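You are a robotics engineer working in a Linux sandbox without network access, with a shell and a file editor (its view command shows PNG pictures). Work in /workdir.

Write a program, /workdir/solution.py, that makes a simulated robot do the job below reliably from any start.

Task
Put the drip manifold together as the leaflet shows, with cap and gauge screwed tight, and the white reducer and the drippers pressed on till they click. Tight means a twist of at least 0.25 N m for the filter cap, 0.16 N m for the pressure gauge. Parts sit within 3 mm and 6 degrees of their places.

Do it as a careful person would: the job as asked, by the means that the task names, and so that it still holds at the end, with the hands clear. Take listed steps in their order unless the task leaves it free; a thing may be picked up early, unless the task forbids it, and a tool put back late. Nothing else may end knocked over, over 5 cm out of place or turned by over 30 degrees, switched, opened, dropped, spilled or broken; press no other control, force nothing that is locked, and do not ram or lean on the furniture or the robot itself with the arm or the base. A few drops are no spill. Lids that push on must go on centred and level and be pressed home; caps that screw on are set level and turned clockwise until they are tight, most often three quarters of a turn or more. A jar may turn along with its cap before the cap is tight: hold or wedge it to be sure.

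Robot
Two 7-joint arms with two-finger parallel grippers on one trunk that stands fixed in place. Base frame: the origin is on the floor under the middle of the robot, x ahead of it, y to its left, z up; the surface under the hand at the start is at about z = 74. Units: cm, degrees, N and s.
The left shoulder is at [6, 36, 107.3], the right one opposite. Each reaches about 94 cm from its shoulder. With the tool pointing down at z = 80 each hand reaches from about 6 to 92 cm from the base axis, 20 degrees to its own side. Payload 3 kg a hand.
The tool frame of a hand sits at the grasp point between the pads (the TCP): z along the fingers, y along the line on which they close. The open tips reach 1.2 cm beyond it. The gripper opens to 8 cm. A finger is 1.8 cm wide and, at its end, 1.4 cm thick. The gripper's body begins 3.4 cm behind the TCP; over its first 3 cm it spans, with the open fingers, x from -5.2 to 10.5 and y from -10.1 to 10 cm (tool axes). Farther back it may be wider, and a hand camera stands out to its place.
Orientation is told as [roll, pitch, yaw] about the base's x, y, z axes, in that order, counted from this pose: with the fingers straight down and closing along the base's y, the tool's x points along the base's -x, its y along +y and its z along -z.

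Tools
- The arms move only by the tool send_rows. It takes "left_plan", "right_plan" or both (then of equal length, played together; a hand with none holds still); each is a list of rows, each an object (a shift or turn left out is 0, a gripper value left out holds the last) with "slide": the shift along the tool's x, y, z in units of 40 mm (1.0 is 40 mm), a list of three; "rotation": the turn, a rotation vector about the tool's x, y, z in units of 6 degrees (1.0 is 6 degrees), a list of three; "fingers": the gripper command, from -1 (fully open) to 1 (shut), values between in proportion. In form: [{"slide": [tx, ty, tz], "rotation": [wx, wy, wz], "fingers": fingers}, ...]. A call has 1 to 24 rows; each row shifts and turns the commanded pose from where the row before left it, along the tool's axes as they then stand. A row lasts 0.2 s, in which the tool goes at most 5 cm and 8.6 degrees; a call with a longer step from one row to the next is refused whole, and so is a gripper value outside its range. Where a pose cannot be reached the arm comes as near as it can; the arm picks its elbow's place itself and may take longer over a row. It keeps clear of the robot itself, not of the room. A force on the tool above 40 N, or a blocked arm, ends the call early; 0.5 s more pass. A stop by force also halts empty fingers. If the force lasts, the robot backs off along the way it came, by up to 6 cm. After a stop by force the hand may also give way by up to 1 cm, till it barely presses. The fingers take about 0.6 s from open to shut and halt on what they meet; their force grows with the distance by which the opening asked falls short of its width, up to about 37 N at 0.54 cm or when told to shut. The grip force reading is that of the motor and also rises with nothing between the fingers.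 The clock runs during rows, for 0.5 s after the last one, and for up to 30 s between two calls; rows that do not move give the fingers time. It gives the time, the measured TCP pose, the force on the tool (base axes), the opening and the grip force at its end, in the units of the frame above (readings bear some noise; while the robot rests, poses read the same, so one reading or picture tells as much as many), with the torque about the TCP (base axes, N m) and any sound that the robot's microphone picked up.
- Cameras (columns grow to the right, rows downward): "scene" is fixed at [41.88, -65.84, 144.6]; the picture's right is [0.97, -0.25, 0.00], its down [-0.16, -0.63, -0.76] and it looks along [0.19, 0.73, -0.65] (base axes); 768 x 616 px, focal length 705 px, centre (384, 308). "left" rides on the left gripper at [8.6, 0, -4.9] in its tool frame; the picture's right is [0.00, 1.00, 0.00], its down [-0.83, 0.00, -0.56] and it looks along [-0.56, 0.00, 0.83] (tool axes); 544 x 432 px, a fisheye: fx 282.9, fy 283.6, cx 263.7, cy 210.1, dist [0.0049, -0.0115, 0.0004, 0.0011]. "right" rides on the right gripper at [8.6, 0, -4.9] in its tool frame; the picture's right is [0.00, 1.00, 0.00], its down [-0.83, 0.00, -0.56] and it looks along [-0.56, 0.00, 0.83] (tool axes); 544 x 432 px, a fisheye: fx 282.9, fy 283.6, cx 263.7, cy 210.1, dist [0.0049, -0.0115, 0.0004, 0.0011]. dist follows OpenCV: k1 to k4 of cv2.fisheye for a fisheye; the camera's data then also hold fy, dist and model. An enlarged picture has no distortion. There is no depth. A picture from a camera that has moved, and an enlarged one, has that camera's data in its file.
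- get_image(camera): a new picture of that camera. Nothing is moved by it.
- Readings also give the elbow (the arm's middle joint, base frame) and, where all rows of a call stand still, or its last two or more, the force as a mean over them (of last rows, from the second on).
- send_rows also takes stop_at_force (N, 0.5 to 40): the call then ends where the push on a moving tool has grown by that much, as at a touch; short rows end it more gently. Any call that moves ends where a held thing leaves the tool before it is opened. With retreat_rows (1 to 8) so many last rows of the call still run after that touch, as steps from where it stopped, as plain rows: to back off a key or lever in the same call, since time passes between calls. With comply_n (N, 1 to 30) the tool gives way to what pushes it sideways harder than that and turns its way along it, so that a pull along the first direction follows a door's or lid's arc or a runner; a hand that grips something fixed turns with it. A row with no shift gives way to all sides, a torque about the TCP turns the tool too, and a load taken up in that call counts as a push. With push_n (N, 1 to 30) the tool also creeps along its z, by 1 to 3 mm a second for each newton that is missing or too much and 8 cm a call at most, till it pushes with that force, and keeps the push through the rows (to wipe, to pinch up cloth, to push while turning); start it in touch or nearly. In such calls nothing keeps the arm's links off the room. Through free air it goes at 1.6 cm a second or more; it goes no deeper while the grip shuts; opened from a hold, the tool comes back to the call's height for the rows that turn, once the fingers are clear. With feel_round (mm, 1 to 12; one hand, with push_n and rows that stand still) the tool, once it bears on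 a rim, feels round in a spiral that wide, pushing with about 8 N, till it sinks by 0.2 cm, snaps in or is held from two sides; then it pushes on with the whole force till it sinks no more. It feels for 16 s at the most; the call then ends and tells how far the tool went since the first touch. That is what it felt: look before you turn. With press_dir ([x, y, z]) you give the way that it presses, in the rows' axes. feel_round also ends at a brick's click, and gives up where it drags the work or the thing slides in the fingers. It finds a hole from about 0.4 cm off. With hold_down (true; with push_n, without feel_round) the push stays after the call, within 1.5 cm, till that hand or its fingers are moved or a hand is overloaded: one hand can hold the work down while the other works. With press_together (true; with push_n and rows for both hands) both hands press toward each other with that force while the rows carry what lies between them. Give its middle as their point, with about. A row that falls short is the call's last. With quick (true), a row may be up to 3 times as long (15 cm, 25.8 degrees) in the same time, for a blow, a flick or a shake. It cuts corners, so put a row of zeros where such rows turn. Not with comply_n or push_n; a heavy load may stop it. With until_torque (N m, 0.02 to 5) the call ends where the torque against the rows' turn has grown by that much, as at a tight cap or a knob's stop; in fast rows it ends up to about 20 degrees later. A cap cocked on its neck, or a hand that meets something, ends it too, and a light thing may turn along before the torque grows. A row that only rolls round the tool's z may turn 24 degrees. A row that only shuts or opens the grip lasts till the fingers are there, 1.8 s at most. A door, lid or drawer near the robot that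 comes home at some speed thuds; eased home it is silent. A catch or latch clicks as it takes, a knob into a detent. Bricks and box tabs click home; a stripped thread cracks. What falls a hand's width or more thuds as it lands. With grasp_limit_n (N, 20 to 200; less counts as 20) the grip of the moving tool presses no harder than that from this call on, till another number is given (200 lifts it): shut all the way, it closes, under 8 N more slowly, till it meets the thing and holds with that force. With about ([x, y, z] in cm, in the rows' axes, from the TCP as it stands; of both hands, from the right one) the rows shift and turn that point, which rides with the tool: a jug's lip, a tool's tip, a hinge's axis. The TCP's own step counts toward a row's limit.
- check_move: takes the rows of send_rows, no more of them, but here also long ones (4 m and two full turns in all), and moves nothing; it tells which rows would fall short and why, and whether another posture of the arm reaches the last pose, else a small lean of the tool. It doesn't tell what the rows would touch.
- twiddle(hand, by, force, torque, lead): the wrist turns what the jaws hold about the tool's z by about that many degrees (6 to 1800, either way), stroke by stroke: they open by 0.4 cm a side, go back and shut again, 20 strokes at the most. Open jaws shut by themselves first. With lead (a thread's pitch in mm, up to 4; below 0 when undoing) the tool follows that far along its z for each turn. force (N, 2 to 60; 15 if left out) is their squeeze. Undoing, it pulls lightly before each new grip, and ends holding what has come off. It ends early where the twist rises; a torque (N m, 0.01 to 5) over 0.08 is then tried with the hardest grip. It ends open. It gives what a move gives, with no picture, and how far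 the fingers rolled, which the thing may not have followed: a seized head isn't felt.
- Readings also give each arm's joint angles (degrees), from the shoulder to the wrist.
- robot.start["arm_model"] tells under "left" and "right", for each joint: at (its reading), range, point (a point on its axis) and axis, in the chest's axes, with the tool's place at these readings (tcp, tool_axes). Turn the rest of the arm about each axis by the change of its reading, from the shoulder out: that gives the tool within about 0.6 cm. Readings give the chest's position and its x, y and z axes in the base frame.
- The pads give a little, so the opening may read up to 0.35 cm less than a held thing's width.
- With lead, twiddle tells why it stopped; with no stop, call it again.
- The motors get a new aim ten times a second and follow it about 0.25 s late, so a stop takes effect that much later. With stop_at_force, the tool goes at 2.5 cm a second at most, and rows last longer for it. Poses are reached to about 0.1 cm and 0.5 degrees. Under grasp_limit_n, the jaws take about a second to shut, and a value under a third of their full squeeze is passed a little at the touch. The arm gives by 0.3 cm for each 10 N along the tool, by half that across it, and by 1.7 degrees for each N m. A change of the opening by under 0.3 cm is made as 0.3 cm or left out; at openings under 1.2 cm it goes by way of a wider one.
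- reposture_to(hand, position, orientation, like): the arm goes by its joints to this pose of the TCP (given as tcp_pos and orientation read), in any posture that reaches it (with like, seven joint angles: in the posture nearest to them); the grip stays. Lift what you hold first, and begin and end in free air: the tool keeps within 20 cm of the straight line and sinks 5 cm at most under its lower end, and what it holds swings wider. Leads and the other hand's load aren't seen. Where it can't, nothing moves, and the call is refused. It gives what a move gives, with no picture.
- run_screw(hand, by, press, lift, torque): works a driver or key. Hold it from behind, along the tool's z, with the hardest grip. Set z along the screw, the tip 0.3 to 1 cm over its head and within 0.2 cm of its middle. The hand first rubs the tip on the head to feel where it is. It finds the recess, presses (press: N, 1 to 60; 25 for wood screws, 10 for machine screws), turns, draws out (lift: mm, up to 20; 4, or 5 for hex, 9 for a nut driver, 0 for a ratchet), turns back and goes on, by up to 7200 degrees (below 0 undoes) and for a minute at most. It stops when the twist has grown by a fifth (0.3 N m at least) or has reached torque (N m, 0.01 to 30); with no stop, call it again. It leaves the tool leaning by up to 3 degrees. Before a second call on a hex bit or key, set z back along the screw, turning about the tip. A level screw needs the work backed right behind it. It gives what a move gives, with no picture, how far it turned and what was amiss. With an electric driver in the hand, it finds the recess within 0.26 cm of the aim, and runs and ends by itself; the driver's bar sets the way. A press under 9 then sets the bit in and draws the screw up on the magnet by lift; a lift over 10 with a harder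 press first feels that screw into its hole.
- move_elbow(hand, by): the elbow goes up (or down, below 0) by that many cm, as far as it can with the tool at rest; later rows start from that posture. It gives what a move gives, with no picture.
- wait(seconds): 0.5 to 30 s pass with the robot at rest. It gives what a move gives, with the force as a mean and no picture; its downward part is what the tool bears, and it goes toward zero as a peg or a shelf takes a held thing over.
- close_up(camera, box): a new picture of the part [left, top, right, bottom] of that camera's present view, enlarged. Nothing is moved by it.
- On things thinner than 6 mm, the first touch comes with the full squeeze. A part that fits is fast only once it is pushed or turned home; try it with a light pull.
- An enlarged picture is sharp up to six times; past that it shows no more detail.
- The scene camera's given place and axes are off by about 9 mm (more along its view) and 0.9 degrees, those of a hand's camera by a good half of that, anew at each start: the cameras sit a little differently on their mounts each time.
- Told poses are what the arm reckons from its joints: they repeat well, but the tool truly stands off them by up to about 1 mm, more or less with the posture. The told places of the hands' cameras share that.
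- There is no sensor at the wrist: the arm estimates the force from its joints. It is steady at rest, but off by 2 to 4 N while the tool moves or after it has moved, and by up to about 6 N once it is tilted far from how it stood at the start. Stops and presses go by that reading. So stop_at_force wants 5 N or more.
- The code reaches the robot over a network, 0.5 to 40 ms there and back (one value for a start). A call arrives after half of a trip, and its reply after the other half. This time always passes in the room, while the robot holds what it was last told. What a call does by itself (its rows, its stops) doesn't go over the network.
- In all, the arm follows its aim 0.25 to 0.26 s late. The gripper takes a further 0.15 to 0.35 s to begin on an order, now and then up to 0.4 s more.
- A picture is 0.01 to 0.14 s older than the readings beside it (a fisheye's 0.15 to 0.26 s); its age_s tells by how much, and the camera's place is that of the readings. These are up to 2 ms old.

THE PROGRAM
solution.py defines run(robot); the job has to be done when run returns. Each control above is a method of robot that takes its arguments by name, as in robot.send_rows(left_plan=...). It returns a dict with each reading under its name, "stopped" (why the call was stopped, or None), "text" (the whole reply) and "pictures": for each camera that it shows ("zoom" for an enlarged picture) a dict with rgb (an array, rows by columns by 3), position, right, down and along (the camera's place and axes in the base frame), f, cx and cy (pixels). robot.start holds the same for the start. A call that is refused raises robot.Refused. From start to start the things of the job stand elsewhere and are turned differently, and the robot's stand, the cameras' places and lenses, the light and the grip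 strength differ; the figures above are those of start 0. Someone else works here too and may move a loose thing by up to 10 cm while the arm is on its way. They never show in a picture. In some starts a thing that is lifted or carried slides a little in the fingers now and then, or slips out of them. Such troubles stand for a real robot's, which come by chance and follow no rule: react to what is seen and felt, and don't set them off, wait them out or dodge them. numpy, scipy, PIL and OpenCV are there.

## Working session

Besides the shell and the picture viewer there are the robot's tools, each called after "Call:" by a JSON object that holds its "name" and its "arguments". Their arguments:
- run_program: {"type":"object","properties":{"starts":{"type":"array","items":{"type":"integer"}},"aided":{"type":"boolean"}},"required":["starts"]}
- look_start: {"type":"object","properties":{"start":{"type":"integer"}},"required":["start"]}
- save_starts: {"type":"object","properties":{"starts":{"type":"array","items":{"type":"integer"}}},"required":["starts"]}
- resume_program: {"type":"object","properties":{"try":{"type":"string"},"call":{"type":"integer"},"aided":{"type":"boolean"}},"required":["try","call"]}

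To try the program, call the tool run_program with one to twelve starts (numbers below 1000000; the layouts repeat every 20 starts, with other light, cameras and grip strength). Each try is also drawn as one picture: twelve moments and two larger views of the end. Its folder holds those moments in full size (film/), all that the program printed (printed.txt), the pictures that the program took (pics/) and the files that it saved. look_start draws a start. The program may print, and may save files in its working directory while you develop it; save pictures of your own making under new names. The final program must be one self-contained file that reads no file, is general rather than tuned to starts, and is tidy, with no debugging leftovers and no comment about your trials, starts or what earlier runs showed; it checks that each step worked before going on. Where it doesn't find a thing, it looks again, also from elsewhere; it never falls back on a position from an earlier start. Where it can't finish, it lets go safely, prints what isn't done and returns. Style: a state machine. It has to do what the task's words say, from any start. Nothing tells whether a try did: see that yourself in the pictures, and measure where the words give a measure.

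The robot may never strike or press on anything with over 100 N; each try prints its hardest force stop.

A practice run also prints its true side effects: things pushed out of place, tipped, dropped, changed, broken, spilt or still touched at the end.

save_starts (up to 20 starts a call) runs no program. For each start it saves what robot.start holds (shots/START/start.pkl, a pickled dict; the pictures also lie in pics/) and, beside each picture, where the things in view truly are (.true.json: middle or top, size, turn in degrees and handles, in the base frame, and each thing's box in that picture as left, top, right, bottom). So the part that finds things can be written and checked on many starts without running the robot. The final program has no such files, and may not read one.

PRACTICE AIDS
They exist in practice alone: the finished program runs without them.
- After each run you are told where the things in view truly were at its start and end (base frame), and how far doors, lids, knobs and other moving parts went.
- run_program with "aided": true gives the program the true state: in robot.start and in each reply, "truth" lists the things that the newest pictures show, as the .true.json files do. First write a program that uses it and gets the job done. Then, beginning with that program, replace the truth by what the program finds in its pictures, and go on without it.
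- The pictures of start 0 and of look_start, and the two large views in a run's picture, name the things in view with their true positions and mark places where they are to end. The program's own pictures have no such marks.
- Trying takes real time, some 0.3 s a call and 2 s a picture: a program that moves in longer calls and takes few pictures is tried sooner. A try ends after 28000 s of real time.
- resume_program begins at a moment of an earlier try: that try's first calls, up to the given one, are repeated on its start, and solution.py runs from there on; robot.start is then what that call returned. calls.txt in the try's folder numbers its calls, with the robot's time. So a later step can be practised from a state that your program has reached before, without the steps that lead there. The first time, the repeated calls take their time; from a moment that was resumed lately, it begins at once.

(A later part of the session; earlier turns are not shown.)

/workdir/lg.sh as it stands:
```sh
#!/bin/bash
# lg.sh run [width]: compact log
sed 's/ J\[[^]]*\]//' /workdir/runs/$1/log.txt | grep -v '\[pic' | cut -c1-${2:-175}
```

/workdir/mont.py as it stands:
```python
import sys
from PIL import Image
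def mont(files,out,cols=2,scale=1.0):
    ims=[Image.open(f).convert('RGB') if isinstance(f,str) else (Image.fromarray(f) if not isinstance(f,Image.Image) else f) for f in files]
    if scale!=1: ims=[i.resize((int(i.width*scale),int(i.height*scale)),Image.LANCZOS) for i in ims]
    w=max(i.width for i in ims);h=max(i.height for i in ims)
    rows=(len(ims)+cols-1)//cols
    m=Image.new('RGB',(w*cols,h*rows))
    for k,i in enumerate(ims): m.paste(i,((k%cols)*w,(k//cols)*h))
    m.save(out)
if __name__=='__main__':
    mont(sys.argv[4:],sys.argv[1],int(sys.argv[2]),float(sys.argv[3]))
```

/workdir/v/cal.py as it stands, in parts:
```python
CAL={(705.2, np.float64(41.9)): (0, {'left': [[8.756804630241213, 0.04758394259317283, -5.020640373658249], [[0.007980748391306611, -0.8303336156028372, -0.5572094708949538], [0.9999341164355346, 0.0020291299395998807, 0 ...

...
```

```bash
cd /workdir && for s in 10 15 7 5; do echo "## $s"; ./lg.sh 027_start$s 190 | sed 's/np.float64//; s/array//' | grep -E 'TRIAL|back' | awk '/back/{printf "   |%s %s %s %s %s %s\n",$3,$4,$5,$6,$7,$8; next} {$1="";printf "%s",$0; if ($0 ~ /reducer/) printf "\n"}'; done
```

```text
## 10
 TRIAL z 77.02 (77.00) end 77.66 (77.76) step 0.33 w0 4.89 -> w 2.29 (([0.17, 0.02, 1.12, 0.63, 1.28]), (1.0))   |1.00 [-0.04 -0.04 0.08] lean 0.9
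 TRIAL z 76.90 (76.83) end 77.66 (77.67) step 0.40 w0 4.89 -> w 2.31 (([ 0.14, 0.02, 0.99, -1.31, 0.99]), (1.0))   |1.00 [-0.03 -0.02 0.06] lean 1.0
 TRIAL z 76.80 (76.78) end 77.66 (77.68) step 0.44 w0 4.91 -> w 2.29 (([ 0.12, 0.02, 1.03, -0.23, 1.09]), (1.0)) : the held thing left the tool; the comman   |1.00 [-0.02 0.01 0.05] lean 1.1
 TRIAL z 76.70 (76.65) end 77.70 (77.70) step 0.50 w0 4.86 -> w 2.29 (([0.19, 0.03, 1.02, 6.06, 1.49]), (1.0))   |1.00 [-0.03 -0.03 0.07] lean 1.0
 TRIAL z 76.80 (76.76) end 77.85 (77.90) step 0.55 w0 4.86 -> w 2.26 (([ 0.43, -0.01, 1.1 , -3.59, 2.09]), (1.0))   |1.00 [-0.2 -0. 0.05] lean 1.0
 TRIAL z 76.80 (76.89) end 77.66 (77.71) step 0.20 w0 4.76 -> w 2.26 (([ 0.37, 0.01, 0.96, -0.31, 2.14]), (1.0))   |1.00 [-0.17 0.02 0.08] lean 1.0
 TRIAL z 76.60 (76.57) end 77.70 (77.73) step 0.60 w0 4.73 -> w 2.26 (([0.28, 0.02, 1.05, 0.43, 1.91]), (1.0))   |1.00 [-0.05 -0.04 0.07] lean 1.0
 TRIAL z 77.02 (77.07) end 77.66 (77.70) step 0.33 w0 4.76 -> w 2.26 (([0.28, 0.02, 0.98, 0.68, 2.13]), (1.0))   |1.00 [-0.09 -0.01 0.08] lean 1.0
 TRIAL z 76.90 (76.92) end 77.66 (77.68) step 0.40 w0 4.78 -> w 2.26 (([0.25, 0.01, 0.99, 1.08, 1.68]), (1.0))   |1.00 [-0.1 -0.04 0.05] lean 1.0
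 TRIAL z 76.80 (76.86) end 77.66 (77.71) step 0.44 w0 4.76 -> w 2.26 (([0.31, 0.02, 0.99, 0.23, 1.83]), (1.0))   |1.00 [-0.07 -0. 0.07] lean 1.1
 TRIAL z 76.70 (76.68) end 77.70 (77.72) step 0.50 w0 4.76 -> w 2.26 (([0.25, 0.01, 0.97, 1.97, 1.97]), (1.0)) : the held thing left the tool; the comman   |1.00 [-0.02 -0.02 0.05] lean 1.0
 TRIAL z 76.80 (76.81) end 77.85 (77.85) step 0.55 w0 4.76 -> w 2.26 (([0.25, 0.02, 1.12, 0.24, 1.78]), (1.0))   |1.00 [-0.06 -0.04 0.06] lean 1.0
 TRIAL z 76.80 (76.75) end 77.66 (77.65) step 0.20 w0 4.76 -> w 2.26 (([0.24, 0.02, 0.93, 0.45, 1.5 ]), (1.0)) : the held thing left the tool; the comman   |1.00 [-0.1 -0.01 0.09] lean 1.0
 TRIAL z 76.60 (76.65) end 77.70 (77.74) step 0.60 w0 4.76 -> w 2.26 (([0.36, 0.01, 0.98, 0.78, 1.83]), (1.0))   |1.00 [-0.16 -0. 0.08] lean 1.1
 TRIAL reducer 0 0 SET_DOWN w 2.68 -> 2.68
 TRIAL reducer 0 1 SET_DOWN w 2.68 -> 2.68
 TRIAL reducer 0 2 SET_DOWN w 2.68 -> 2.68
 TRIAL reducer 0 3 SET_DOWN w 2.68 -> 2.68
 TRIAL reducer 1 0 HAND_OVER w 3.12 -> 3.12
 TRIAL reducer 1 1 HAND_OVER w 3.12 -> 3.12
 TRIAL reducer 1 2 HAND_OVER w 3.12 -> 3.12
 TRIAL reducer 1 3 HAND_OVER w 3.12 -> 3.12
 TRIAL reducer 2 0 HAND_OVER w 3.12 -> 3.12
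 TRIAL reducer 2 1 HAND_OVER w 3.12 -> 3.12
 TRIAL reducer 2 2 HAND_OVER w 3.12 -> 3.12
 TRIAL reducer 2 3 HAND_OVER w 3.12 -> 3.12
## 15
 TRIAL z 77.02 (77.00) end 77.66 (77.73) step 0.33 w0 4.92 -> w 2.28 (([0.16, 0. , 1.03, 0.53, 0.71]), (1.0))   |1.00 [-0.06 0. 0.05] lean 0.8
 TRIAL z 76.90 (76.87) end 77.66 (77.69) step 0.40 w0 4.90 -> w 2.27 (([0.19, 0. , 0.98, 0.24, 0.75]), (1.0)) : the held thing left the tool; the comman   |1.00 [-0.11 -0. 0.08] lean 0.8
 TRIAL z 76.80 (76.77) end 77.66 (77.72) step 0.44 w0 4.90 -> w 2.28 (([ 0.16, 0.02, 1.01, -0.49, 0.96]), (1.0))   |1.00 [-0.06 0. 0.1 ] lean
 TRIAL z 76.70 (76.73) end 77.70 (77.76) step 0.50 w0 4.89 -> w 2.28 (([0.17, 0. , 1.01, 0.41, 0.83]), (1.0)) : the held thing left the tool; the comman   |1.00 [-0.08 0.01 0.08] lean 0.7
 TRIAL z 76.80 (76.80) end 77.85 (77.81) step 0.55 w0 4.92 -> w 2.27 (([ 0.18, 0.02, 1.1 , -0.28, 0.77]), (1.0))   |1.00 [-0.06 -0.01 0.09] lean 0.7
 TRIAL z 76.80 (76.81) end 77.66 (77.64) step 0.20 w0 4.91 -> w 2.28 (([0.16, 0.02, 0.89, 1.72, 0.92]), (1.0))   |1.00 [-0.08 0. 0.07] lean 0.8
 TRIAL z 76.60 (76.63) end 77.70 (77.69) step 0.60 w0 4.90 -> w 2.40 (([-0.07, 0.01, 1.16, 2.49, -0.77]), (1.0)) : the held thing left the tool; the comman   |1.00 [-0.09 0.02 0.07] lean 0.8
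 TRIAL z 77.02 (77.00) end 77.66 (77.78) step 0.33 w0 4.82 -> w 2.26 (([ 0.21, 0.02, 0.97, -0.75, 1.98]), (1.0)) : the held thing left the tool; the comman   |1.00 [-0.02 0.02 0.08] lean 0.7
 TRIAL z 76.90 (76.91) end 77.66 (77.74) step 0.40 w0 4.78 -> w 2.24 (([0.22, 0.01, 0.97, 0.45, 1.38]), (1.0))   |1.00 [-0.01 0. 0.08] lean 0.8
 TRIAL z 76.80 (76.81) end 77.66 (77.68) step 0.44 w0 4.74 -> w 2.24 (([0.23, 0.02, 0.91, 0.34, 1.45]), (1.0))   |1.00 [-0.04 -0.01 0.09] lean 0.7
 TRIAL z 76.70 (76.69) end 77.70 (77.71) step 0.50 w0 4.78 -> w 2.24 (([ 0.2 , 0.01, 0.89, -1.27, 1.34]), (1.0))   |1.00 [-0.05 0.02 0.08] lean 0.8
 TRIAL z 76.80 (76.76) end 77.85 (77.88) step 0.55 w0 4.74 -> w 2.26 (([0.23, 0.01, 1.12, 0.27, 1.67]), (1.0)) : the held thing left the tool; the comman   |1.00 [-0.06 0. 0.08] lean 0.7
 TRIAL z 76.80 (76.87) end 77.66 (77.70) step 0.20 w0 4.79 -> w 2.24 (([ 0.23, 0.01, 0.93, -0.17, 1.67]), (1.0))   |1.00 [-0.09 0.01 0.04] lean 0.8
 TRIAL z 76.60 (76.56) end 77.70 (77.77) step 0.60 w0 4.79 -> w 2.26 (([ 0.19, 0.02, 1. , -0.21, 1.74]), (1.0))   |1.00 [0.04 0.01 0.07] lean 0.7
 TRIAL reducer 0 0 SET_DOWN w 2.69 -> 2.69
 TRIAL reducer 0 1 SET_DOWN w 2.69 -> 2.69
 TRIAL reducer 0 2 SET_DOWN w 2.69 -> 2.69
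 TRIAL reducer 0 3 SET_DOWN w 2.69 -> 2.69
 TRIAL reducer 1 0 HAND_OVER w 3.12 -> 3.11
 TRIAL reducer 1 1 HAND_OVER w 3.13 -> 3.12
 TRIAL reducer 1 2 HAND_OVER w 3.12 -> 3.12
 TRIAL reducer 1 3 HAND_OVER w 3.12 -> 3.12
 TRIAL reducer 2 0 HAND_OVER w 3.11 -> 3.11
 TRIAL reducer 2 1 HAND_OVER w 3.12 -> 3.12
 TRIAL reducer 2 2 HAND_OVER w 3.12 -> 3.10
 TRIAL reducer 2 3 HAND_OVER w 3.13 -> 3.12
## 7
 TRIAL z 77.02 (77.03) end 77.66 (77.63) step 0.33 w0 4.92 -> w 2.30 (([0.07, 0. , 1.03, 1.12, 0.68]), (1.0))   |1.00 [ 0. -0.01 0.1 ]
 TRIAL z 76.90 (76.93) end 77.66 (77.63) step 0.40 w0 4.92 -> w 0.85 : the held thing left the tool; the comman   |0.19 [ 0.02 0.36 -0.18] lean
 TRIAL reducer 0 0 HAND_OVER w 3.13 -> 3.13
 TRIAL reducer 0 1 HAND_OVER w 3.10 -> 3.10
 TRIAL reducer 0 2 HAND_OVER w 3.10 -> 3.10
 TRIAL reducer 0 3 HAND_OVER w 3.10 -> 3.10
 TRIAL reducer 1 0 HAND_OVER w 3.13 -> 3.13
 TRIAL reducer 1 1 HAND_OVER w 3.13 -> 3.10
 TRIAL reducer 1 2 HAND_OVER w 3.13 -> 3.13
 TRIAL reducer 1 3 HAND_OVER w 3.13 -> 3.13
 TRIAL reducer 2 0 HAND_OVER w 3.10 -> 3.10
 TRIAL reducer 2 1 HAND_OVER w 3.10 -> 3.10
 TRIAL reducer 2 2 HAND_OVER w 3.10 -> 3.10
 TRIAL reducer 2 3 HAND_OVER w 3.10 -> 3.10
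## 5
 TRIAL z 77.02 (77.03) end 77.66 (77.74) step 0.33 w0 4.93 -> w 2.31 (([0.13, 0.01, 1.12, 1.18, 0.79]), (1.0))   |1.00 [-0.1 0.02 0.06] lean 0.9
 TRIAL z 76.90 (76.89) end 77.66 (77.70) step 0.40 w0 4.93 -> w 2.31 (([0.11, 0. , 1.1 , 0.81, 0.76]), (1.0)) : the held thing left the tool; the comman   |1.00 [-0.05 0.02 0.03] lean 0.9
 TRIAL z 76.80 (76.81) end 77.66 (77.66) step 0.44 w0 4.91 -> w 2.29 (([0.13, 0.01, 0.97, 2.14, 1.18]), (1.0)) : the held thing left the tool; the comman   |1.00 [0. 0.03 0.05] lean 0.8
 TRIAL z 76.70 (76.77) end 77.70 (77.82) step 0.50 w0 4.91 -> w 2.29 (([0.19, 0.01, 1.16, 0.8 , 0.94]), (1.0))   |1.00 [-0.07 -0.01 0.06] lean 0.8
 TRIAL z 76.80 (76.81) end 77.85 (77.89) step 0.55 w0 4.91 -> w 2.24 (([-0.27, 0.02, 1.05, -2.35, 2.63]), (1.0)) : the held thing left the tool; the comman   |1.00 [0.78 0.02 0.03] lean 11.5
   |1.00 [0.4 0.07 0.1 ] lean
   |1.00 [ 0.07 -0.07 0.04] lean
 TRIAL z 76.80 (76.88) end 77.66 (77.73) step 0.20 w0 4.80 -> w 2.24 (([0.21, 0.02, 0.97, 0.83, 1.73]), (1.0))   |1.00 [ 0.03 -0.03 0.02] lean
 TRIAL z 76.60 (76.59) end 77.70 (77.76) step 0.60 w0 4.73 -> w 2.24 (([0.26, 0.02, 1. , 0.97, 2.06]), (1.0))   |1.00 [ 0.01 -0.02 0.07] lean
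 TRIAL z 77.02 (77.04) end 77.66 (77.70) step 0.33 w0 4.75 -> w 2.27 (([0.1 , 0.02, 1.02, 0.25, 1.37]), (1.0))   |1.00 [ 0.08 -0.03 0.02] lean
 TRIAL z 76.90 (76.92) end 77.66 (77.78) step 0.40 w0 4.75 -> w 2.24 (([0.23, 0.02, 1. , 0.25, 1.77]), (1.0)) : the held thing left the tool; the comman   |1.00 [ 0.07 -0.03 0.06] lean
 TRIAL z 76.80 (76.83) end 77.66 (77.72) step 0.44 w0 4.75 -> w 2.27 (([ 0.06, 0.02, 1.04, -0.38, 1.5 ]), (1.0))   |1.00 [ 0.09 -0.02 0.04] lean
 TRIAL z 76.70 (76.74) end 77.70 (77.63) step 0.50 w0 4.75 -> w 2.27 (([0.05, 0.02, 0.94, 0.64, 1.33]), (1.0))   |1.00 [ 0.1 -0.02 0.02] lean
 TRIAL z 76.80 (76.85) end 77.85 (77.99) step 0.55 w0 4.75 -> w 0.77 : the held thing left the tool; the comman   |0.22 [ 0.06 0.33 -0.21] lean
 TRIAL reducer 0 0 SET_DOWN w 1.47 -> 1.47
   |recent call last):   
```

```bash
cd /workdir && ls runs/026_start110/pics | head -8; cat runs/026_start110/pics/000_scene.json; sed -n 1,80p dev.py
```

```text
000_left.json
000_left.png
000_right.json
000_right.png
000_scene.json
000_scene.png
002_left.json
002_left.png
{"position": [0.69, 58.11, 146.83], "right": [-0.611, -0.7916, 0.0], "down": [-0.5308, 0.4097, -0.7419], "along": [0.5873, -0.4533, -0.6705], "f": 846.2, "cx": 384.0, "cy": 308.0, "age_s": 0.134}import pickle, glob, json, sys, numpy as np, cv2
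from mont import mont
np.set_printoptions(precision=3, suppress=True, linewidth=200)
for f in sorted(glob.glob('/workdir/src/[0-9]*.py')): exec(compile(open(f).read(),f,'exec'))
def draw(view,shape,q,im=None,col=(255,0,255),k=1):
    if im is None: im=cv2.resize(np.clip(view.rgb,0,255).astype(np.uint8),None,fx=k,fy=k,interpolation=cv2.INTER_CUBIC)
    uv=view.pixels(q)
    for c,a,b,t,n in shape.outline(uv,3):
        P=q[a]*(1-t)+q[b]*t
        if not len(P): continue
        ok=view.shows(view.camera(P))
        for (u,v),o in zip((view.pixels(P)+0.5)*k-0.5,ok):
            if abs(u)<5000 and abs(v)<5000: cv2.circle(im,(int(round(u*16)),int(round(v*16))),int(max(10,np.ptp(uv,axis=0).max()*k*16/300)),col if o else (0,255,255),-1,cv2.LINE_AA,4)
    return im
def crop(im,uv,pad=20,size=384):
    lo=uv.min(0)-pad;hi=uv.max(0)+pad;c=(lo+hi)/2;s=(hi-lo).max()/size
    M=np.array([[s,0,c[0]-s*size/2],[0,s,c[1]-s*size/2]])
    return cv2.warpAffine(im,M,(size,size),flags=cv2.INTER_LINEAR|cv2.WARP_INVERSE_MAP)
def shots(run):
    S=pickle.load(open(f'/workdir/runs/{run}/shots.pkl','rb'))
    return S
def mkview(s,hand=None,screens=True):
    p=dict(s); p['rgb']=cv2.imdecode(s['png'],1)
    h=None
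    if s['cam']!='scene':
        h=hand or Hand(s['cam'],1 if s['cam']=='left' else -1)
        if hand is None: h.mount=Frame(*s['mount']); h.gain=s['gain']
        a,b,w=s['poses'][s['cam']]; h.pose=Frame(a,b); h.width=w
    v=View(p,h,[Box(Frame(a,b),-h_,h_) for a,b,h_ in s['screens']] if screens else [])
    v.poses={h:Frame(a,b) for h,(a,b,w) in s['poses'].items()}; v.widths={h:w for h,(a,b,w) in s['poses'].items()}; v.cam=s['cam']; v.who=s['who']
    return v
def truth(start):
    T={}
    for c in ['scene','left','right']:
        for t in json.load(open(f'/workdir/shots/{start%20}/pics/000_{c}.true.json'))['things']: T[(t['name'],tuple(t['centre']))]=t
    return list(T.values())
def hands_for(start):
    import os
    run='007_start%d'%start if start<10 else '008_start%d'%start
    C=pickle.load(open(f'/workdir/runs/{run}/calib.pkl','rb')); H={}
    for n,(p,R,mp,mR,g) in C.items():
        h=Hand(n,1 if n=='left' else -1); h.mount=Frame(p,R); h.manifold=Frame(mp,mR); h.gain=g; H[n]=h
    return H,run
VERBOSE=False
def log(*a):
    if VERBOSE: print(*a)
def bench_for(start):
    """Bench built from the saved survey (cached)."""
    import os
    H,run=hands_for(start); f=f'/workdir/v/bench{start}.pkl'
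    b=Bench([s.kind for s in STEPS]); b.manifold=H['left'].manifold
    K={k.name:k for k in (RED,GREEN,YELLOW,FILTER,SEAL,CAP,GAUGE,REDUCER,RACK,STAND,LEAFLET)}
    if os.path.exists(f):
        sl,lo=pickle.load(open(f,'rb'))
        b.slabs={K[n]:Frame(p,R) for n,p,R in sl}; b.loose=[Part(K[n],Frame(p,R)) for n,p,R in lo]
    else:
        V=[mkview(x,H.get(x['cam'])) for x in shots(run)]; V=[v for v in V if v.lens is not None]
        b.find_slabs(V[2:8]); b.find_loose(V)
        pickle.dump(([(k.name,x.p,x.R) for k,x in b.slabs.items()],[(p.kind.name,p.frame.p,p.frame.R) for p in b.loose]),open(f,'wb'))
    for h in H.values(): h.pose=h.order=h.park; h.width=8.0
    H["left"].other,H["right"].other=H["right"],H["left"]
    return b,(H['left'],H['right'])
```

```bash
cd /workdir; wc -l src/*.py; cat src/10_geom.py src/20_view.py
```

```text
  168 src/10_geom.py
  193 src/20_view.py
  272 src/30_rig.py
   89 src/40_manifold.py
  332 src/50_things.py
  344 src/60_plan.py
  605 src/70_job.py
 2003 total
"""Puts the drip manifold together as its leaflet shows.

Each part is found by fitting its outline to the hand cameras' pictures. A part that stands is carried
straight to its place; one that lies is picked up crosswise and passed to the other hand, which takes it
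along its axis. Job, at the end of the file, is the state machine. Units: cm, degrees, N.
"""
import copy
import enum
import functools
import itertools
import math
from collections import Counter, namedtuple

import cv2
import numpy as np
from scipy.optimize import differential_evolution, least_squares
from scipy.spatial.transform import Rotation

# ---------------------------------------------------------------- frames and solids

EX, EY, EZ = np.eye(3)
FINGERS_DOWN = np.diag([-1.0, 1.0, -1.0])


def unit(v):
    return np.asarray(v, float) / np.linalg.norm(v)


def spin(vector):
    """The rotation for a rotation vector in degrees."""
    return cv2.Rodrigues(np.radians(np.asarray(vector, float)))[0]


def turn(axis, degrees):
    return spin(unit(axis) * degrees)


def heading(v):
    return math.degrees(math.atan2(v[1], v[0]))


def wrap(degrees):
    return (degrees + 180) % 360 - 180


def angle_between(a, b):
    return math.degrees(math.atan2(np.linalg.norm(np.cross(a, b)), np.dot(a, b)))


def swing(a, b):
    """The shortest rotation that takes direction a to direction b."""
    axis = np.cross(a, b)
    if np.linalg.norm(axis) < 1e-9:
        return np.eye(3) if np.dot(a, b) > 0 else turn(np.cross(a, [0.3, 0.5, 0.8]), 180)
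    return turn(axis, angle_between(a, b))


def aim(yaw=0.0, tilt=0.0, lean=0.0):
    """Tool axes, counted from fingers down; a positive tilt raises the hand's camera."""
    return turn(EZ, yaw) @ FINGERS_DOWN @ turn(EY, tilt) @ turn(EX, lean)


class Frame:
    """A place p and axes R (as columns)."""

    def __init__(self, p=(0, 0, 0), R=None):
        self.p = np.array(p, float)
        self.R = np.eye(3) if R is None else np.array(R, float)

    def __call__(self, points):
        return np.asarray(points, float) @ self.R.T + self.p

    def __matmul__(self, other):
        return Frame(self(other.p), self.R @ other.R)

    def local(self, points):
        return (np.asarray(points, float) - self.p) @ self.R

    def inverse(self):
        return Frame(-self.p @ self.R, self.R.T)

    def moved(self, shift):
        return Frame(self.p + shift, self.R)

    def slid(self, shift):
        return Frame(self(shift), self.R)

    @property
    def axis(self):
        return self.R[:, 2]


def tool_yaw(pose):
    """The yaw of a tool, with its lean taken out."""
    return heading(-(swing(pose.axis, -EZ) @ pose.R)[:, 0])


def flat_frame(x, y, z, yaw):
    return Frame((x, y, z), turn(EZ, yaw))


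def ring_points(radius, z, at=(0, 0), count=48):
    a = np.arange(count) * 2 * math.pi / count
    return np.c_[at[0] + radius * np.cos(a), at[1] + radius * np.sin(a), np.full(count, float(z))]


def lathe(profile, at=(0, 0)):
    """Points of a convex round solid, from (radius, z) pairs."""
    return np.vstack([ring_points(r, z, at) for r, z in profile])


def corners(low, high):
    return np.array([[x, y, z] for x in (low[0], high[0]) for y in (low[1], high[1])
                     for z in (low[2], high[2])], float)


class Box:
    def __init__(self, frame, low, high):
        low, high = np.array(low, float), np.array(high, float)
        self.frame, self.half = frame.slid((low + high) / 2), abs(high - low) / 2
        extent = abs(self.frame.R) @ self.half
        self.low, self.high = (self.frame.p - extent).tolist(), (self.frame.p + extent).tolist()

    def distance(self, points):
        d = abs(self.frame.local(points)) - self.half
        return np.linalg.norm(np.maximum(d, 0), axis=-1) + np.minimum(d.max(-1), 0)

    def hides(self, eye, points):
        """Which of the points lie behind the box as seen from the eye."""
        start = self.frame.local(eye)
        way = self.frame.local(points) - start
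        way[abs(way) < 1e-9] = 1e-9
        a, b = (-self.half - start) / way, (self.half - start) / way
        enter, leave = np.minimum(a, b).max(-1), np.maximum(a, b).min(-1)
        return (enter < leave) & (enter > 0) & (enter < 1)


class Cylinder(Box):
    def __init__(self, frame, radius, bottom, top):
        super().__init__(frame, (-radius, -radius, bottom), (radius, radius, top))

    def distance(self, points):
        q = self.frame.local(points)
        r, z = np.hypot(q[..., 0], q[..., 1]) - self.half[0], abs(q[..., 2]) - self.half[2]
        return np.hypot(np.maximum(r, 0), np.maximum(z, 0)) + np.minimum(np.maximum(r, z), 0)


def room(points, solids, ample=3.0):
    """How far the points stay from the solids, if that is less than ample."""
    points = np.atleast_2d(points)
    low, high = points.min(0).tolist(), points.max(0).tolist()
    bounds = [max(max(a - d, c - b) for a, b, c, d in zip(low, high, solid.low, solid.high)) for solid in solids]
    for i in np.argsort(bounds):
        if bounds[i] > max(ample, 0):
            break
        near = points[points[:, 2] < solids[i].high[2] + max(ample, 0)]
        ample = min(ample, float(solids[i].distance(near).min(initial=ample)))
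    return ample


def in_sight(eye, points, solids):
    """Which of the points no solid hides from the eye."""
    seen = np.ones(len(points), bool)
    for solid in solids:
        seen &= ~solid.hides(eye, points)
    return seen


# ---------------------------------------------------------------- pictures and model fitting

class View:
    """A picture, its camera, and the solids that may hide things in it."""

    def __init__(self, picture, hand=None, screens=()):
        if hand:
            self.hand, self.tool, self.camera = hand, hand.pose, hand.pose @ hand.mount
        else:
            self.hand, self.tool = None, None
            self.camera = Frame(picture["position"], np.c_[picture["right"], picture["down"], picture["along"]])
        self.rgb = picture["rgb"] * np.array(hand.gain if hand else (1, 1, 1), np.float32)
        self.f = np.array([picture["f"], picture.get("fy", picture["f"])])
        self.middle = np.array([picture["cx"], picture["cy"]]) - 0.5
        self.lens = picture["dist"] if picture.get("model") == "fisheye" else None
        self.size = np.array(picture["rgb"].shape[1::-1])
        self.screens = list(screens)
        self.maps = {}

    def screened(self, screens):
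        """The same picture with other screens, and with the camera's seat as it is known by now."""
        twin = copy.copy(self)
        twin.screens = list(screens)
        if self.hand:
            twin.camera = self.tool @ self.hand.mount
        return twin

    def bend(self, a):
        k, s = self.lens, a * a
        return a * (1 + s * (k[0] + s * (k[1] + s * (k[2] + s * k[3]))))

    def pixels(self, q):
        """Pixels of points given in the camera's axes."""
        if self.lens is None:
            return q[..., :2] / np.maximum(q[..., 2:], 1e-3) * self.f + self.middle
        r = np.linalg.norm(q[..., :2], axis=-1, keepdims=True) + 1e-12
        return q[..., :2] / r * self.bend(np.arctan2(r, q[..., 2:])) * self.f + self.middle

    def project(self, points):
        return self.pixels(self.camera.local(points))

    def rays(self, pixels):
        q = (np.asarray(pixels, float) - self.middle) / self.f
        if self.lens is None:
            return np.concatenate([q, np.ones_like(q[..., :1])], -1) @ self.camera.R.T
        r = np.linalg.norm(q, axis=-1, keepdims=True) + 1e-12
        a = r
        for _ in range(3):
            a = a + r - self.bend(a)
        return np.concatenate([q / r * np.sin(a), np.cos(a)], -1) @ self.camera.R.T

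    def on_level(self, pixels, z):
        rays = self.rays(pixels)
        return self.camera.p + rays * (z - self.camera.p[2]) / np.minimum(rays[..., 2:], -1e-3)

    def shows(self, points, margin=3):
        points = np.atleast_2d(points)
        q = self.camera.local(points)
        uv = self.pixels(q)
        seen = (uv > margin).all(-1) & (uv < self.size - 1 - margin).all(-1)
        seen &= q[..., 2] > 0.55 * np.linalg.norm(q, axis=-1)
        return seen & in_sight(self.camera.p, points, self.screens)

    def map(self, colour):
        """How much each pixel has of a colour; over 1 where it clearly has it."""
        if colour not in self.maps:
            r, g, b = cv2.split(cv2.GaussianBlur(self.rgb, (0, 0), 0.7))
            self.maps[colour] = COLOURS[colour](r, g, b, (r + g + b) / 3 + 25).astype(np.float32)
        return self.maps[colour]

    def sample(self, colour, pixels):
        uv = np.asarray(pixels, np.float32).reshape(-1, pixels.shape[-2], 2)
        values = cv2.remap(self.map(colour), uv, None, cv2.INTER_LINEAR, borderMode=cv2.BORDER_REPLICATE)
        return values.reshape(pixels.shape[:-1] + values.shape[2:])


COLOURS = {
    "red": lambda r, g, b, s: (r - 1.5 * g + 0.5 * b) / s / 0.42,
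    "green": lambda r, g, b, s: (g - np.maximum(r, b)) / s / 0.24,
    "yellow": lambda r, g, b, s: (np.minimum(r, 1.25 * g) - b - np.maximum(r - 1.6 * g, 0)) / s / 0.62,
    "blue": lambda r, g, b, s: (b - 0.5 * r - 0.5 * g) / s / 0.27,
    "white": lambda r, g, b, s: (np.minimum(r, b) - 100) / 55,
    "light": lambda r, g, b, s: (s - 75) / 40,
    "dark": lambda r, g, b, s: (110 - s) / 22,
    "warm": lambda r, g, b, s: (r - 0.5 * g - 0.5 * b) / s / 0.1,
    "any": lambda r, g, b, s: 1.5 * np.log(cv2.merge([r, g, b]) + 25),
}

Piece = namedtuple("Piece", "points colour")
Fit = namedtuple("Fit", "x support count error")


class Shape:
    """Convex pieces; their joint outline is what a picture shows. A piece of no colour only hides."""

    def __init__(self, pieces):
        self.pieces = pieces
        self.points = np.vstack([piece.points for piece in pieces])
        self.starts = np.cumsum([0] + [len(piece.points) for piece in pieces])

    def hulls(self, uv):
        return [a + cv2.convexHull(uv[a:b].astype(np.float32), returnPoints=False)[:, 0]
                for a, b in zip(self.starts, self.starts[1:])]

    def outline(self, uv, spacing):
        """For each piece: its colour, samples of its free outline as blends of two points, their normals."""
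        hulls = self.hulls(uv)
        sides = [uv[np.roll(h, -1)] - uv[h] for h in hulls]
        lengths = [np.linalg.norm(s, axis=1) + 1e-9 for s in sides]
        normals = [np.c_[s[:, 1], -s[:, 0]] / n[:, None] for s, n in zip(sides, lengths)]
        for i, (piece, hull) in enumerate(zip(self.pieces, hulls)):
            if piece.colour is None or len(hull) < 3:
                continue
            run = np.r_[0, np.cumsum(lengths[i])]
            at = np.linspace(0, run[-1], int(np.clip(run[-1] / spacing, 12, 90)), endpoint=False)
            side = np.searchsorted(run, at, side="right") - 1
            a, b, t = hull[side], np.roll(hull, -1)[side], ((at - run[side]) / lengths[i][side])[:, None]
            spot = uv[a] * (1 - t) + uv[b] * t + 1.5 * normals[i][side]
            free = np.ones(len(at), bool)
            for j, other in enumerate(hulls):
                if j != i and len(other) > 2:
                    free &= (spot @ normals[j].T - (uv[other] * normals[j]).sum(1)).max(1) > 0.5
            yield piece.colour, a[free], b[free], t[free], normals[i][side][free]


def find_edges(view, colour, spots, normals, reach):
    """Along each normal: how far off the colour ends, and how sharply."""
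    steps = np.arange(-reach - 2, reach + 2.1, 0.5)
    lines = spots[:, None] + steps[None, :, None] * normals[:, None]
    across = normals[:, None, ::-1] * [1, -1]
    values = sum(view.sample(colour, lines + k * across) for k in (-1.0, 0.0, 1.0)) / 3
    drop, steps = values[:, :-6] - values[:, 6:], steps[3:-3]
    if colour == "any":
        drop = np.minimum(np.linalg.norm(drop, axis=-1), 0.5 + 0.2 * np.linalg.norm(drop, axis=-1))
    best = np.clip(np.argmax(drop * (1 - 0.5 * (steps / steps[-1]) ** 2), axis=1), 1, len(steps) - 2)
    before, peak, after = (drop[np.arange(len(best)), best + k] for k in (-1, 0, 1))
    bias = np.clip((after - before) / np.maximum(4 * peak - 2 * before - 2 * after, 1e-6), -1, 1)
    return steps[best] + 0.5 * bias, peak


def fit(shape, place, x, spread, views, reaches):
    """Move the shape's outline onto the edges in the views.

    place(x, view) gives the shape's points in the camera's axes; spread tells how far each of x may be
    off; reaches tells, round by round, how far (cm) edges are looked for.
    """
    x = first = np.array(x, float)
    spread = np.array(spread, float)
    support, count, error = 0.0, 0, 9.0
    for reach in reaches:
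        marks, count = [], 0
        for view in views:
            q = place(x, view)
            scale = view.f[0] / np.linalg.norm(q.mean(0))
            uv, found = view.pixels(q), []
            for colour, a, b, t, normals in shape.outline(uv, max(3.0, 0.1 * scale)):
                spots = q[a] * (1 - t) + q[b] * t
                seen = view.shows(view.camera(spots)) if len(a) else np.zeros(0, bool)
                if seen.any():
                    a, b, t, normals, spots = a[seen], b[seen], t[seen], normals[seen], view.pixels(spots[seen])
                    off, sharp = find_edges(view, colour, spots, normals, max(2.5, round(reach * scale)))
                    weight = np.clip((sharp - 0.1) / 0.25, 0, 1)
                    found.append((a, b, t, normals, (spots * normals).sum(1) + off, weight))
                    count += len(a)
            if found:
                marks.append((view, scale, *map(np.concatenate, zip(*found))))
        if count < 8:
            return Fit(x, 0.0, count, 9.0)

        def misses(x):
            out = []
            for view, _, a, b, t, normals, edge, _ in marks:
                q = place(x, view)
                out.append((view.pixels(q[a] * (1 - t) + q[b] * t) * normals).sum(1) - edge)
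            return np.concatenate(out)

        weights = np.concatenate([m[-1] for m in marks])
        scales = np.concatenate([np.full(len(m[-1]), m[1]) for m in marks])
        slack = np.maximum(0.7, reach * scales / 6)
        here = misses(x)
        slope = np.stack([(misses(x + d) - here) / 1e-3 for d in 1e-3 * np.eye(len(x))], 1)
        step = np.zeros(len(x))
        for soft in (3, 2, 1, 1, 1, 1):
            w = weights / (1 + ((here + slope @ step) / (soft * slack)) ** 2) / slack ** 2 / 4
            normal = slope.T @ (slope * w[:, None]) + np.diag(spread ** -2.0)
            step = -np.linalg.solve(normal, slope.T @ (w * here) + (x - first) / spread ** 2)
        x = x + step
        left = abs(here + slope @ step)
        good = (weights > 0.3) & (left < np.maximum(2.2 * slack, 0.045 * scales))
        support, error = good.mean(), float(np.sqrt(np.mean(left[good] ** 2))) if good.any() else 9.0
    return Fit(x, support, count, error)
```

```bash
cd /workdir; cat src/30_rig.py
```

```text
# ---------------------------------------------------------------- the robot

TABLE = 74.0
TABLE_COLOUR = np.array([108.0, 123.0, 114.0])
FINGERTIP = 1.2
EMPTY = 0.25
ARM_SPAN = 71.9
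WRIST = (0, 0, -20.7)
CAMERA = Frame((8.6, 0, -4.86), turn(EY, -34.2) @ turn(EZ, 90))
HAND_BODY = [((-2.2, -10.3, -6.5), (2.2, 10.3, -3.4)), ((-3.1, -10.3, -11.3), (3.1, 10.3, -6.5)),
             ((-5.3, -1.8, -8.4), (-2.2, 1.8, -4.3)), ((7.4, -1.4, -8.8), (11.2, 1.4, -5.1)),
             ((3.1, -0.7, -10.5), (7.4, 0.7, -7.0)), ((-4.8, -9.5, -16.0), (4.8, 9.5, -11.3)),
             ((-5.5, -5.5, -26.0), (5.5, 5.5, -16.0))]
FINGER = [((-0.6, 0.0, 0.9), (0.6, 1.45, FINGERTIP)), ((-0.9, 0.0, -0.65), (0.9, 1.45, 0.9)),
          ((-1.0, 0.7, -1.7), (1.0, 2.1, -0.65)), ((-1.05, 1.2, -3.4), (1.05, 2.65, -1.7))]


def finger_spans(width):
    return [((low[0], side * (width / 2 + low[1]), low[2]), (high[0], side * (width / 2 + high[1]), high[2]))
            for side in (1, -1) for low, high in FINGER]


def skin(spans, pitch):
    """Points all over the faces of boxes."""
    points = []
    for low, high in spans:
        ticks = [np.linspace(a, b, math.ceil(abs(b - a) / pitch) + 1) for a, b in zip(low, high)]
        grid = np.stack(np.meshgrid(*ticks, indexing="ij"), -1).reshape(-1, 3)
        points.append(grid[(np.isclose(grid, low) | np.isclose(grid, high)).any(1)])
    return np.vstack(points)


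BODY_SKIN = np.vstack([skin(HAND_BODY[:1] + HAND_BODY[2:4], 0.9), skin(HAND_BODY[1:2] + HAND_BODY[4:], 2.0)])


@functools.lru_cache(maxsize=None)
def finger_skin(width):
    return skin(finger_spans(width), 0.45)


def hand_solids(pose, width, pad=0.0):
    return [Box(pose, np.minimum(a, b) - pad, np.maximum(a, b) + pad) for a, b in finger_spans(width) + HAND_BODY]


def hand_room(pose, width, solids, load=(), ample=3.0):
    """How far a hand, and the points of its load, stay from the solids; its body wants 0.3 cm more."""
    fingers, body = pose(finger_skin(round(width, 1))), pose(BODY_SKIN)
    if fingers[:, 2].min() < TABLE + 0.04:
        return -1.0
    gap = room(fingers, solids, min(ample, body[:, 2].min() - TABLE - 0.3))
    gap = room(pose(load), solids, gap) if len(load) else gap
    return room(body, solids, gap + 0.3) - 0.3


def gap_between(a, b):
    return np.linalg.norm(a.p - b.p), math.degrees(Rotation.from_matrix(a.R.T @ b.R).magnitude())


def blend(a, b, t):
    return Frame(a.p + t * (b.p - a.p), a.R @ spin(t * Rotation.from_matrix(a.R.T @ b.R).as_rotvec(degrees=True)))


def facing(target, yaw, tilt, distance):
    """The tool pose whose camera looks at the target."""
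    axes = aim(yaw, tilt)
    return Frame(target - axes @ CAMERA((0, 0, distance)), axes)


def row_for(step, width=None):
    rotation = Rotation.from_matrix(step.R).as_rotvec(degrees=True)
    row = {"slide": np.round(step.p / 4, 5).tolist(), "rotation": np.round(rotation / 6, 5).tolist()}
    return row if width is None else dict(row, fingers=float(np.clip(1 - width / 4, -1, 1)))


class Trouble(Exception):
    """A step did not go as planned."""


class Hand:
    """One arm: where it is (pose), where it was told to be (order), and what it holds (load, at held)."""

    def __init__(self, name, side):
        self.name, self.side, self.other = name, side, None
        self.shoulder = np.array([6.0, 36.0 * side, 107.3])
        self.park = Frame((63, 50 * side, 98), aim())
        self.mount, self.gain, self.manifold = CAMERA, np.ones(3), None
        self.pose = self.order = Frame()
        self.width, self.force, self.moment, self.joints = 8.0, np.zeros(3), np.zeros(3), np.zeros(7)
        self.load, self.held, self.mishaps = None, None, []

    def bearing(self, point):
        return heading(point - self.shoulder)

    def twist(self, pose):
        """The tool's turn about its own z, counted from the middle of what the wrist allows."""
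        forearm = unit(pose(WRIST) - self.shoulder) - 0.35 * EZ
        return wrap(heading(-forearm @ pose.R) + 45 * self.side)

    def yaw(self, pose):
        """The tool's yaw, counted on past a half turn as the wrist winds."""
        rough = self.twist(pose) + self.bearing(pose.p) - 45 * self.side
        return rough + wrap(tool_yaw(pose) - rough)

    def slack(self, pose):
        """By how many cm the arm could stretch farther at this pose."""
        way = pose(WRIST) - self.shoulder
        along = way @ pose.axis
        return ARM_SPAN - math.hypot(along, math.sqrt(max(way @ way - along ** 2, 0)) - 8.8)

    def overreach(self, pose, slack=0.8):
        """How far the pose lies outside of what the arm can do, on its own side of the other arm."""
        spare = self.slack(pose)
        return max(0, slack - spare, spare - 47, (abs(self.twist(pose)) - 146) / 10, -24 - self.side * pose.p[1])

    def reaches(self, pose, slack=0.8):
        return not self.overreach(pose, slack)

    def strain(self, pose):
        """A cost for poses near the arm's limits, and near those at which something went wrong."""
        gaps = [gap_between(pose, other) for other in self.mishaps if np.linalg.norm(pose.p - other.p) < 5]
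        return (0.7 * max(0, 4 - self.slack(pose)) + 0.1 * max(0, abs(self.twist(pose)) - 115)
                + sum(8 * max(0, 1 - shift / 5) * max(0, 1 - degrees / 40) for shift, degrees in gaps))

    def solids(self, pad=0.0):
        return hand_solids(self.pose, self.width, pad)

    def load_skin(self):
        return self.held(self.load.kind.skin) if self.load else ()

    def path(self, start, goal, step=4.5, sweep=7.5):
        """Poses from start to goal, easing in and out; the wrist turns the way that it is free to."""
        leans = [Rotation.from_matrix(swing(-EZ, f.axis)).as_rotvec(degrees=True) for f in (start, goal)]
        yaws = [self.yaw(f) for f in (start, goal)]
        degrees = math.hypot(np.linalg.norm(leans[1] - leans[0]), yaws[1] - yaws[0])
        count = max(np.linalg.norm(goal.p - start.p) / step, degrees / sweep)
        speeds = np.ones(max(1, math.ceil(count)))
        if count > 1.5:
            speeds = np.r_[0.3, 0.7, speeds[1:], 0.6, 0.2]
        return [Frame(start.p + t * (goal.p - start.p),
                      spin(leans[0] + t * (leans[1] - leans[0])) @ aim(yaws[0] + t * (yaws[1] - yaws[0])))
                for t in np.cumsum(speeds) / speeds.sum()]

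    def through(self, goals, step=4.5, sweep=7.5):
        poses = [self.order]
        for goal in goals:
            poses += self.path(poses[-1], goal, step, sweep)
        return poses[1:]


class Rig:
    """The two arms and their cameras."""

    def __init__(self, robot):
        self.robot = robot
        self.left, self.right = Hand("left", 1), Hand("right", -1)
        self.hands = (self.left, self.right)
        self.left.other, self.right.other = self.right, self.left
        self.sounds = ""
        self.read(robot.start)
        for hand in self.hands:
            hand.order = hand.pose

    def read(self, reply):
        for hand in self.hands:
            axes = Rotation.from_euler("xyz", reply[hand.name + "_orientation"], degrees=True).as_matrix()
            hand.pose = Frame(reply[hand.name + "_tcp_pos"], axes @ FINGERS_DOWN)
            hand.width = reply[hand.name + "_grip_width"]
            hand.force = np.array(reply[hand.name + "_force"])
            hand.moment = np.array(reply[hand.name + "_moment"])
            hand.joints = np.array(reply[hand.name + "_joint angles"])
        self.sounds += str(reply.get("heard") or "")
        return reply.get("stopped")

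    def send(self, paths, free=True, width=None, **options):
        """Lead one hand or both through poses, and the fingers to a width; gives why they were stopped, or None.

        In free air the readings correct what is known of the order; in touch the arm gives, and they don't.
        """
        length, stopped = max(map(len, paths.values())), None
        for first in range(0, length, 24):
            plans = {}
            for hand, poses in paths.items():
                rows = plans[hand.name + "_plan"] = []
                for i in range(first, min(first + 24, length)):
                    pose = poses[min(i, len(poses) - 1)]
                    rows.append(row_for(hand.order.inverse() @ pose, width))
                    hand.order = pose
            stopped = self.read(self.robot.send_rows(**plans, **options))
            if stopped or free and any(gap_between(hand.order, hand.pose)[0] > 1.0 for hand in paths):
                break
        for hand in paths:
            shift, degrees = gap_between(hand.order, hand.pose)
            if stopped or free:
                hand.order = blend(hand.order, hand.pose, 1.0 if stopped or shift > 0.15 or degrees > 0.8 else 0.5)
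        return stopped

    def move(self, hand, *goals, step=4.5, width=None):
        """Go through free air, and make sure that the hand got there with its load."""
        for _ in range(2):
            stopped = self.send({hand: hand.through(goals, step) + [goals[-1]] * 2}, width=width)
            shift, degrees = gap_between(hand.pose, goals[-1])
            log('move', hand, stopped or '', 'OFF %.2f %.1f' % (shift, degrees) if shift > 0.15 or degrees > 0.8 else '')  #DEV
            self.check_load(hand)
            if shift < 0.3 and degrees < 2:
                return
            if shift > 2 or degrees > 10:
                break
            goals = goals[-1:]
        hand.mishaps.append(goals[-1])
        raise Trouble(stopped or "the %s arm fell short" % hand.name)

    def feel(self, hand, goal, force=6, step=0.45):
        """Go to the goal, or to a touch that a second try confirms; gives how far the hand stayed short."""
        short = math.inf
        for _ in range(4):
            before = short
            stopped = self.send({hand: hand.through([goal], step) + [goal]}, free=False, stop_at_force=force)
            short = gap_between(hand.pose, goal)[0]
            log('feel', hand, 'short %.2f' % short, (stopped or '')[:70])  #DEV
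            self.check_load(hand)
            if not stopped or short < 0.12 or before - short < 0.08:
                break
        return short

    def check_load(self, hand):
        if hand.load and hand.width < EMPTY:
            raise Trouble("the %s slipped out of the fingers" % hand.load.kind.name)

    def grip(self, hand, width, **options):
        self.read(self.robot.send_rows(**{hand.name + "_plan": [row_for(Frame(), width)]}, **options))
        log('grip %.1f' % width, hand)  #DEV

    def shut(self, hand, force=20):
        self.grip(hand, 0, grasp_limit_n=force)

    def release(self, hand, width):
        """Take the strain off the arm, and open."""
        self.send({hand: [hand.pose]}, free=False)
        hand.load = None
        self.grip(hand, width)
        hand.order = hand.pose

    def untwist(self, hand):
        """Bring the shoulder's joints, which can wind up against each other, back to the middle."""
        if max(abs(hand.joints[[0, 2, 4]])) > 60 or hand.joints[1] < 0:
            try:
                self.read(self.robot.reposture_to(hand=hand.name, position=hand.park.p.tolist(), orientation=[0, 0, 0],
                                                  like=[-14, 14, 0, 109, 0, 57, -14]))
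                log('untwist', hand)  #DEV
            except self.robot.Refused as refusal:
                print("the arm stays as it is:", refusal)
            hand.order = hand.pose

    def wait(self, seconds):
        self.read(self.robot.wait(seconds=seconds))

    def view(self, hand, picture, screens=()):
        own = hand.solids(0.08)[:2 * len(FINGER)]
        return View(picture, hand, [*own, *hand.other.solids(0.1), *screens])

    def look(self, hand, screens=()):
        return self.view(hand, self.robot.get_image(camera=hand.name)["pictures"][hand.name], screens)

    def zoom(self, hand, points, screens=()):
        """An enlarged picture that holds the points."""
        lens = View(self.robot.start["pictures"][hand.name], hand)
        uv = lens.project(points)
        low, high = np.clip(uv.min(0) - 4, 0, lens.size - 30), np.clip(uv.max(0) + 4, 30, lens.size)
        reply = self.robot.close_up(camera=hand.name, box=[*map(float, low), *map(float, high)])
        return self.view(hand, reply["pictures"]["zoom"], screens)
```

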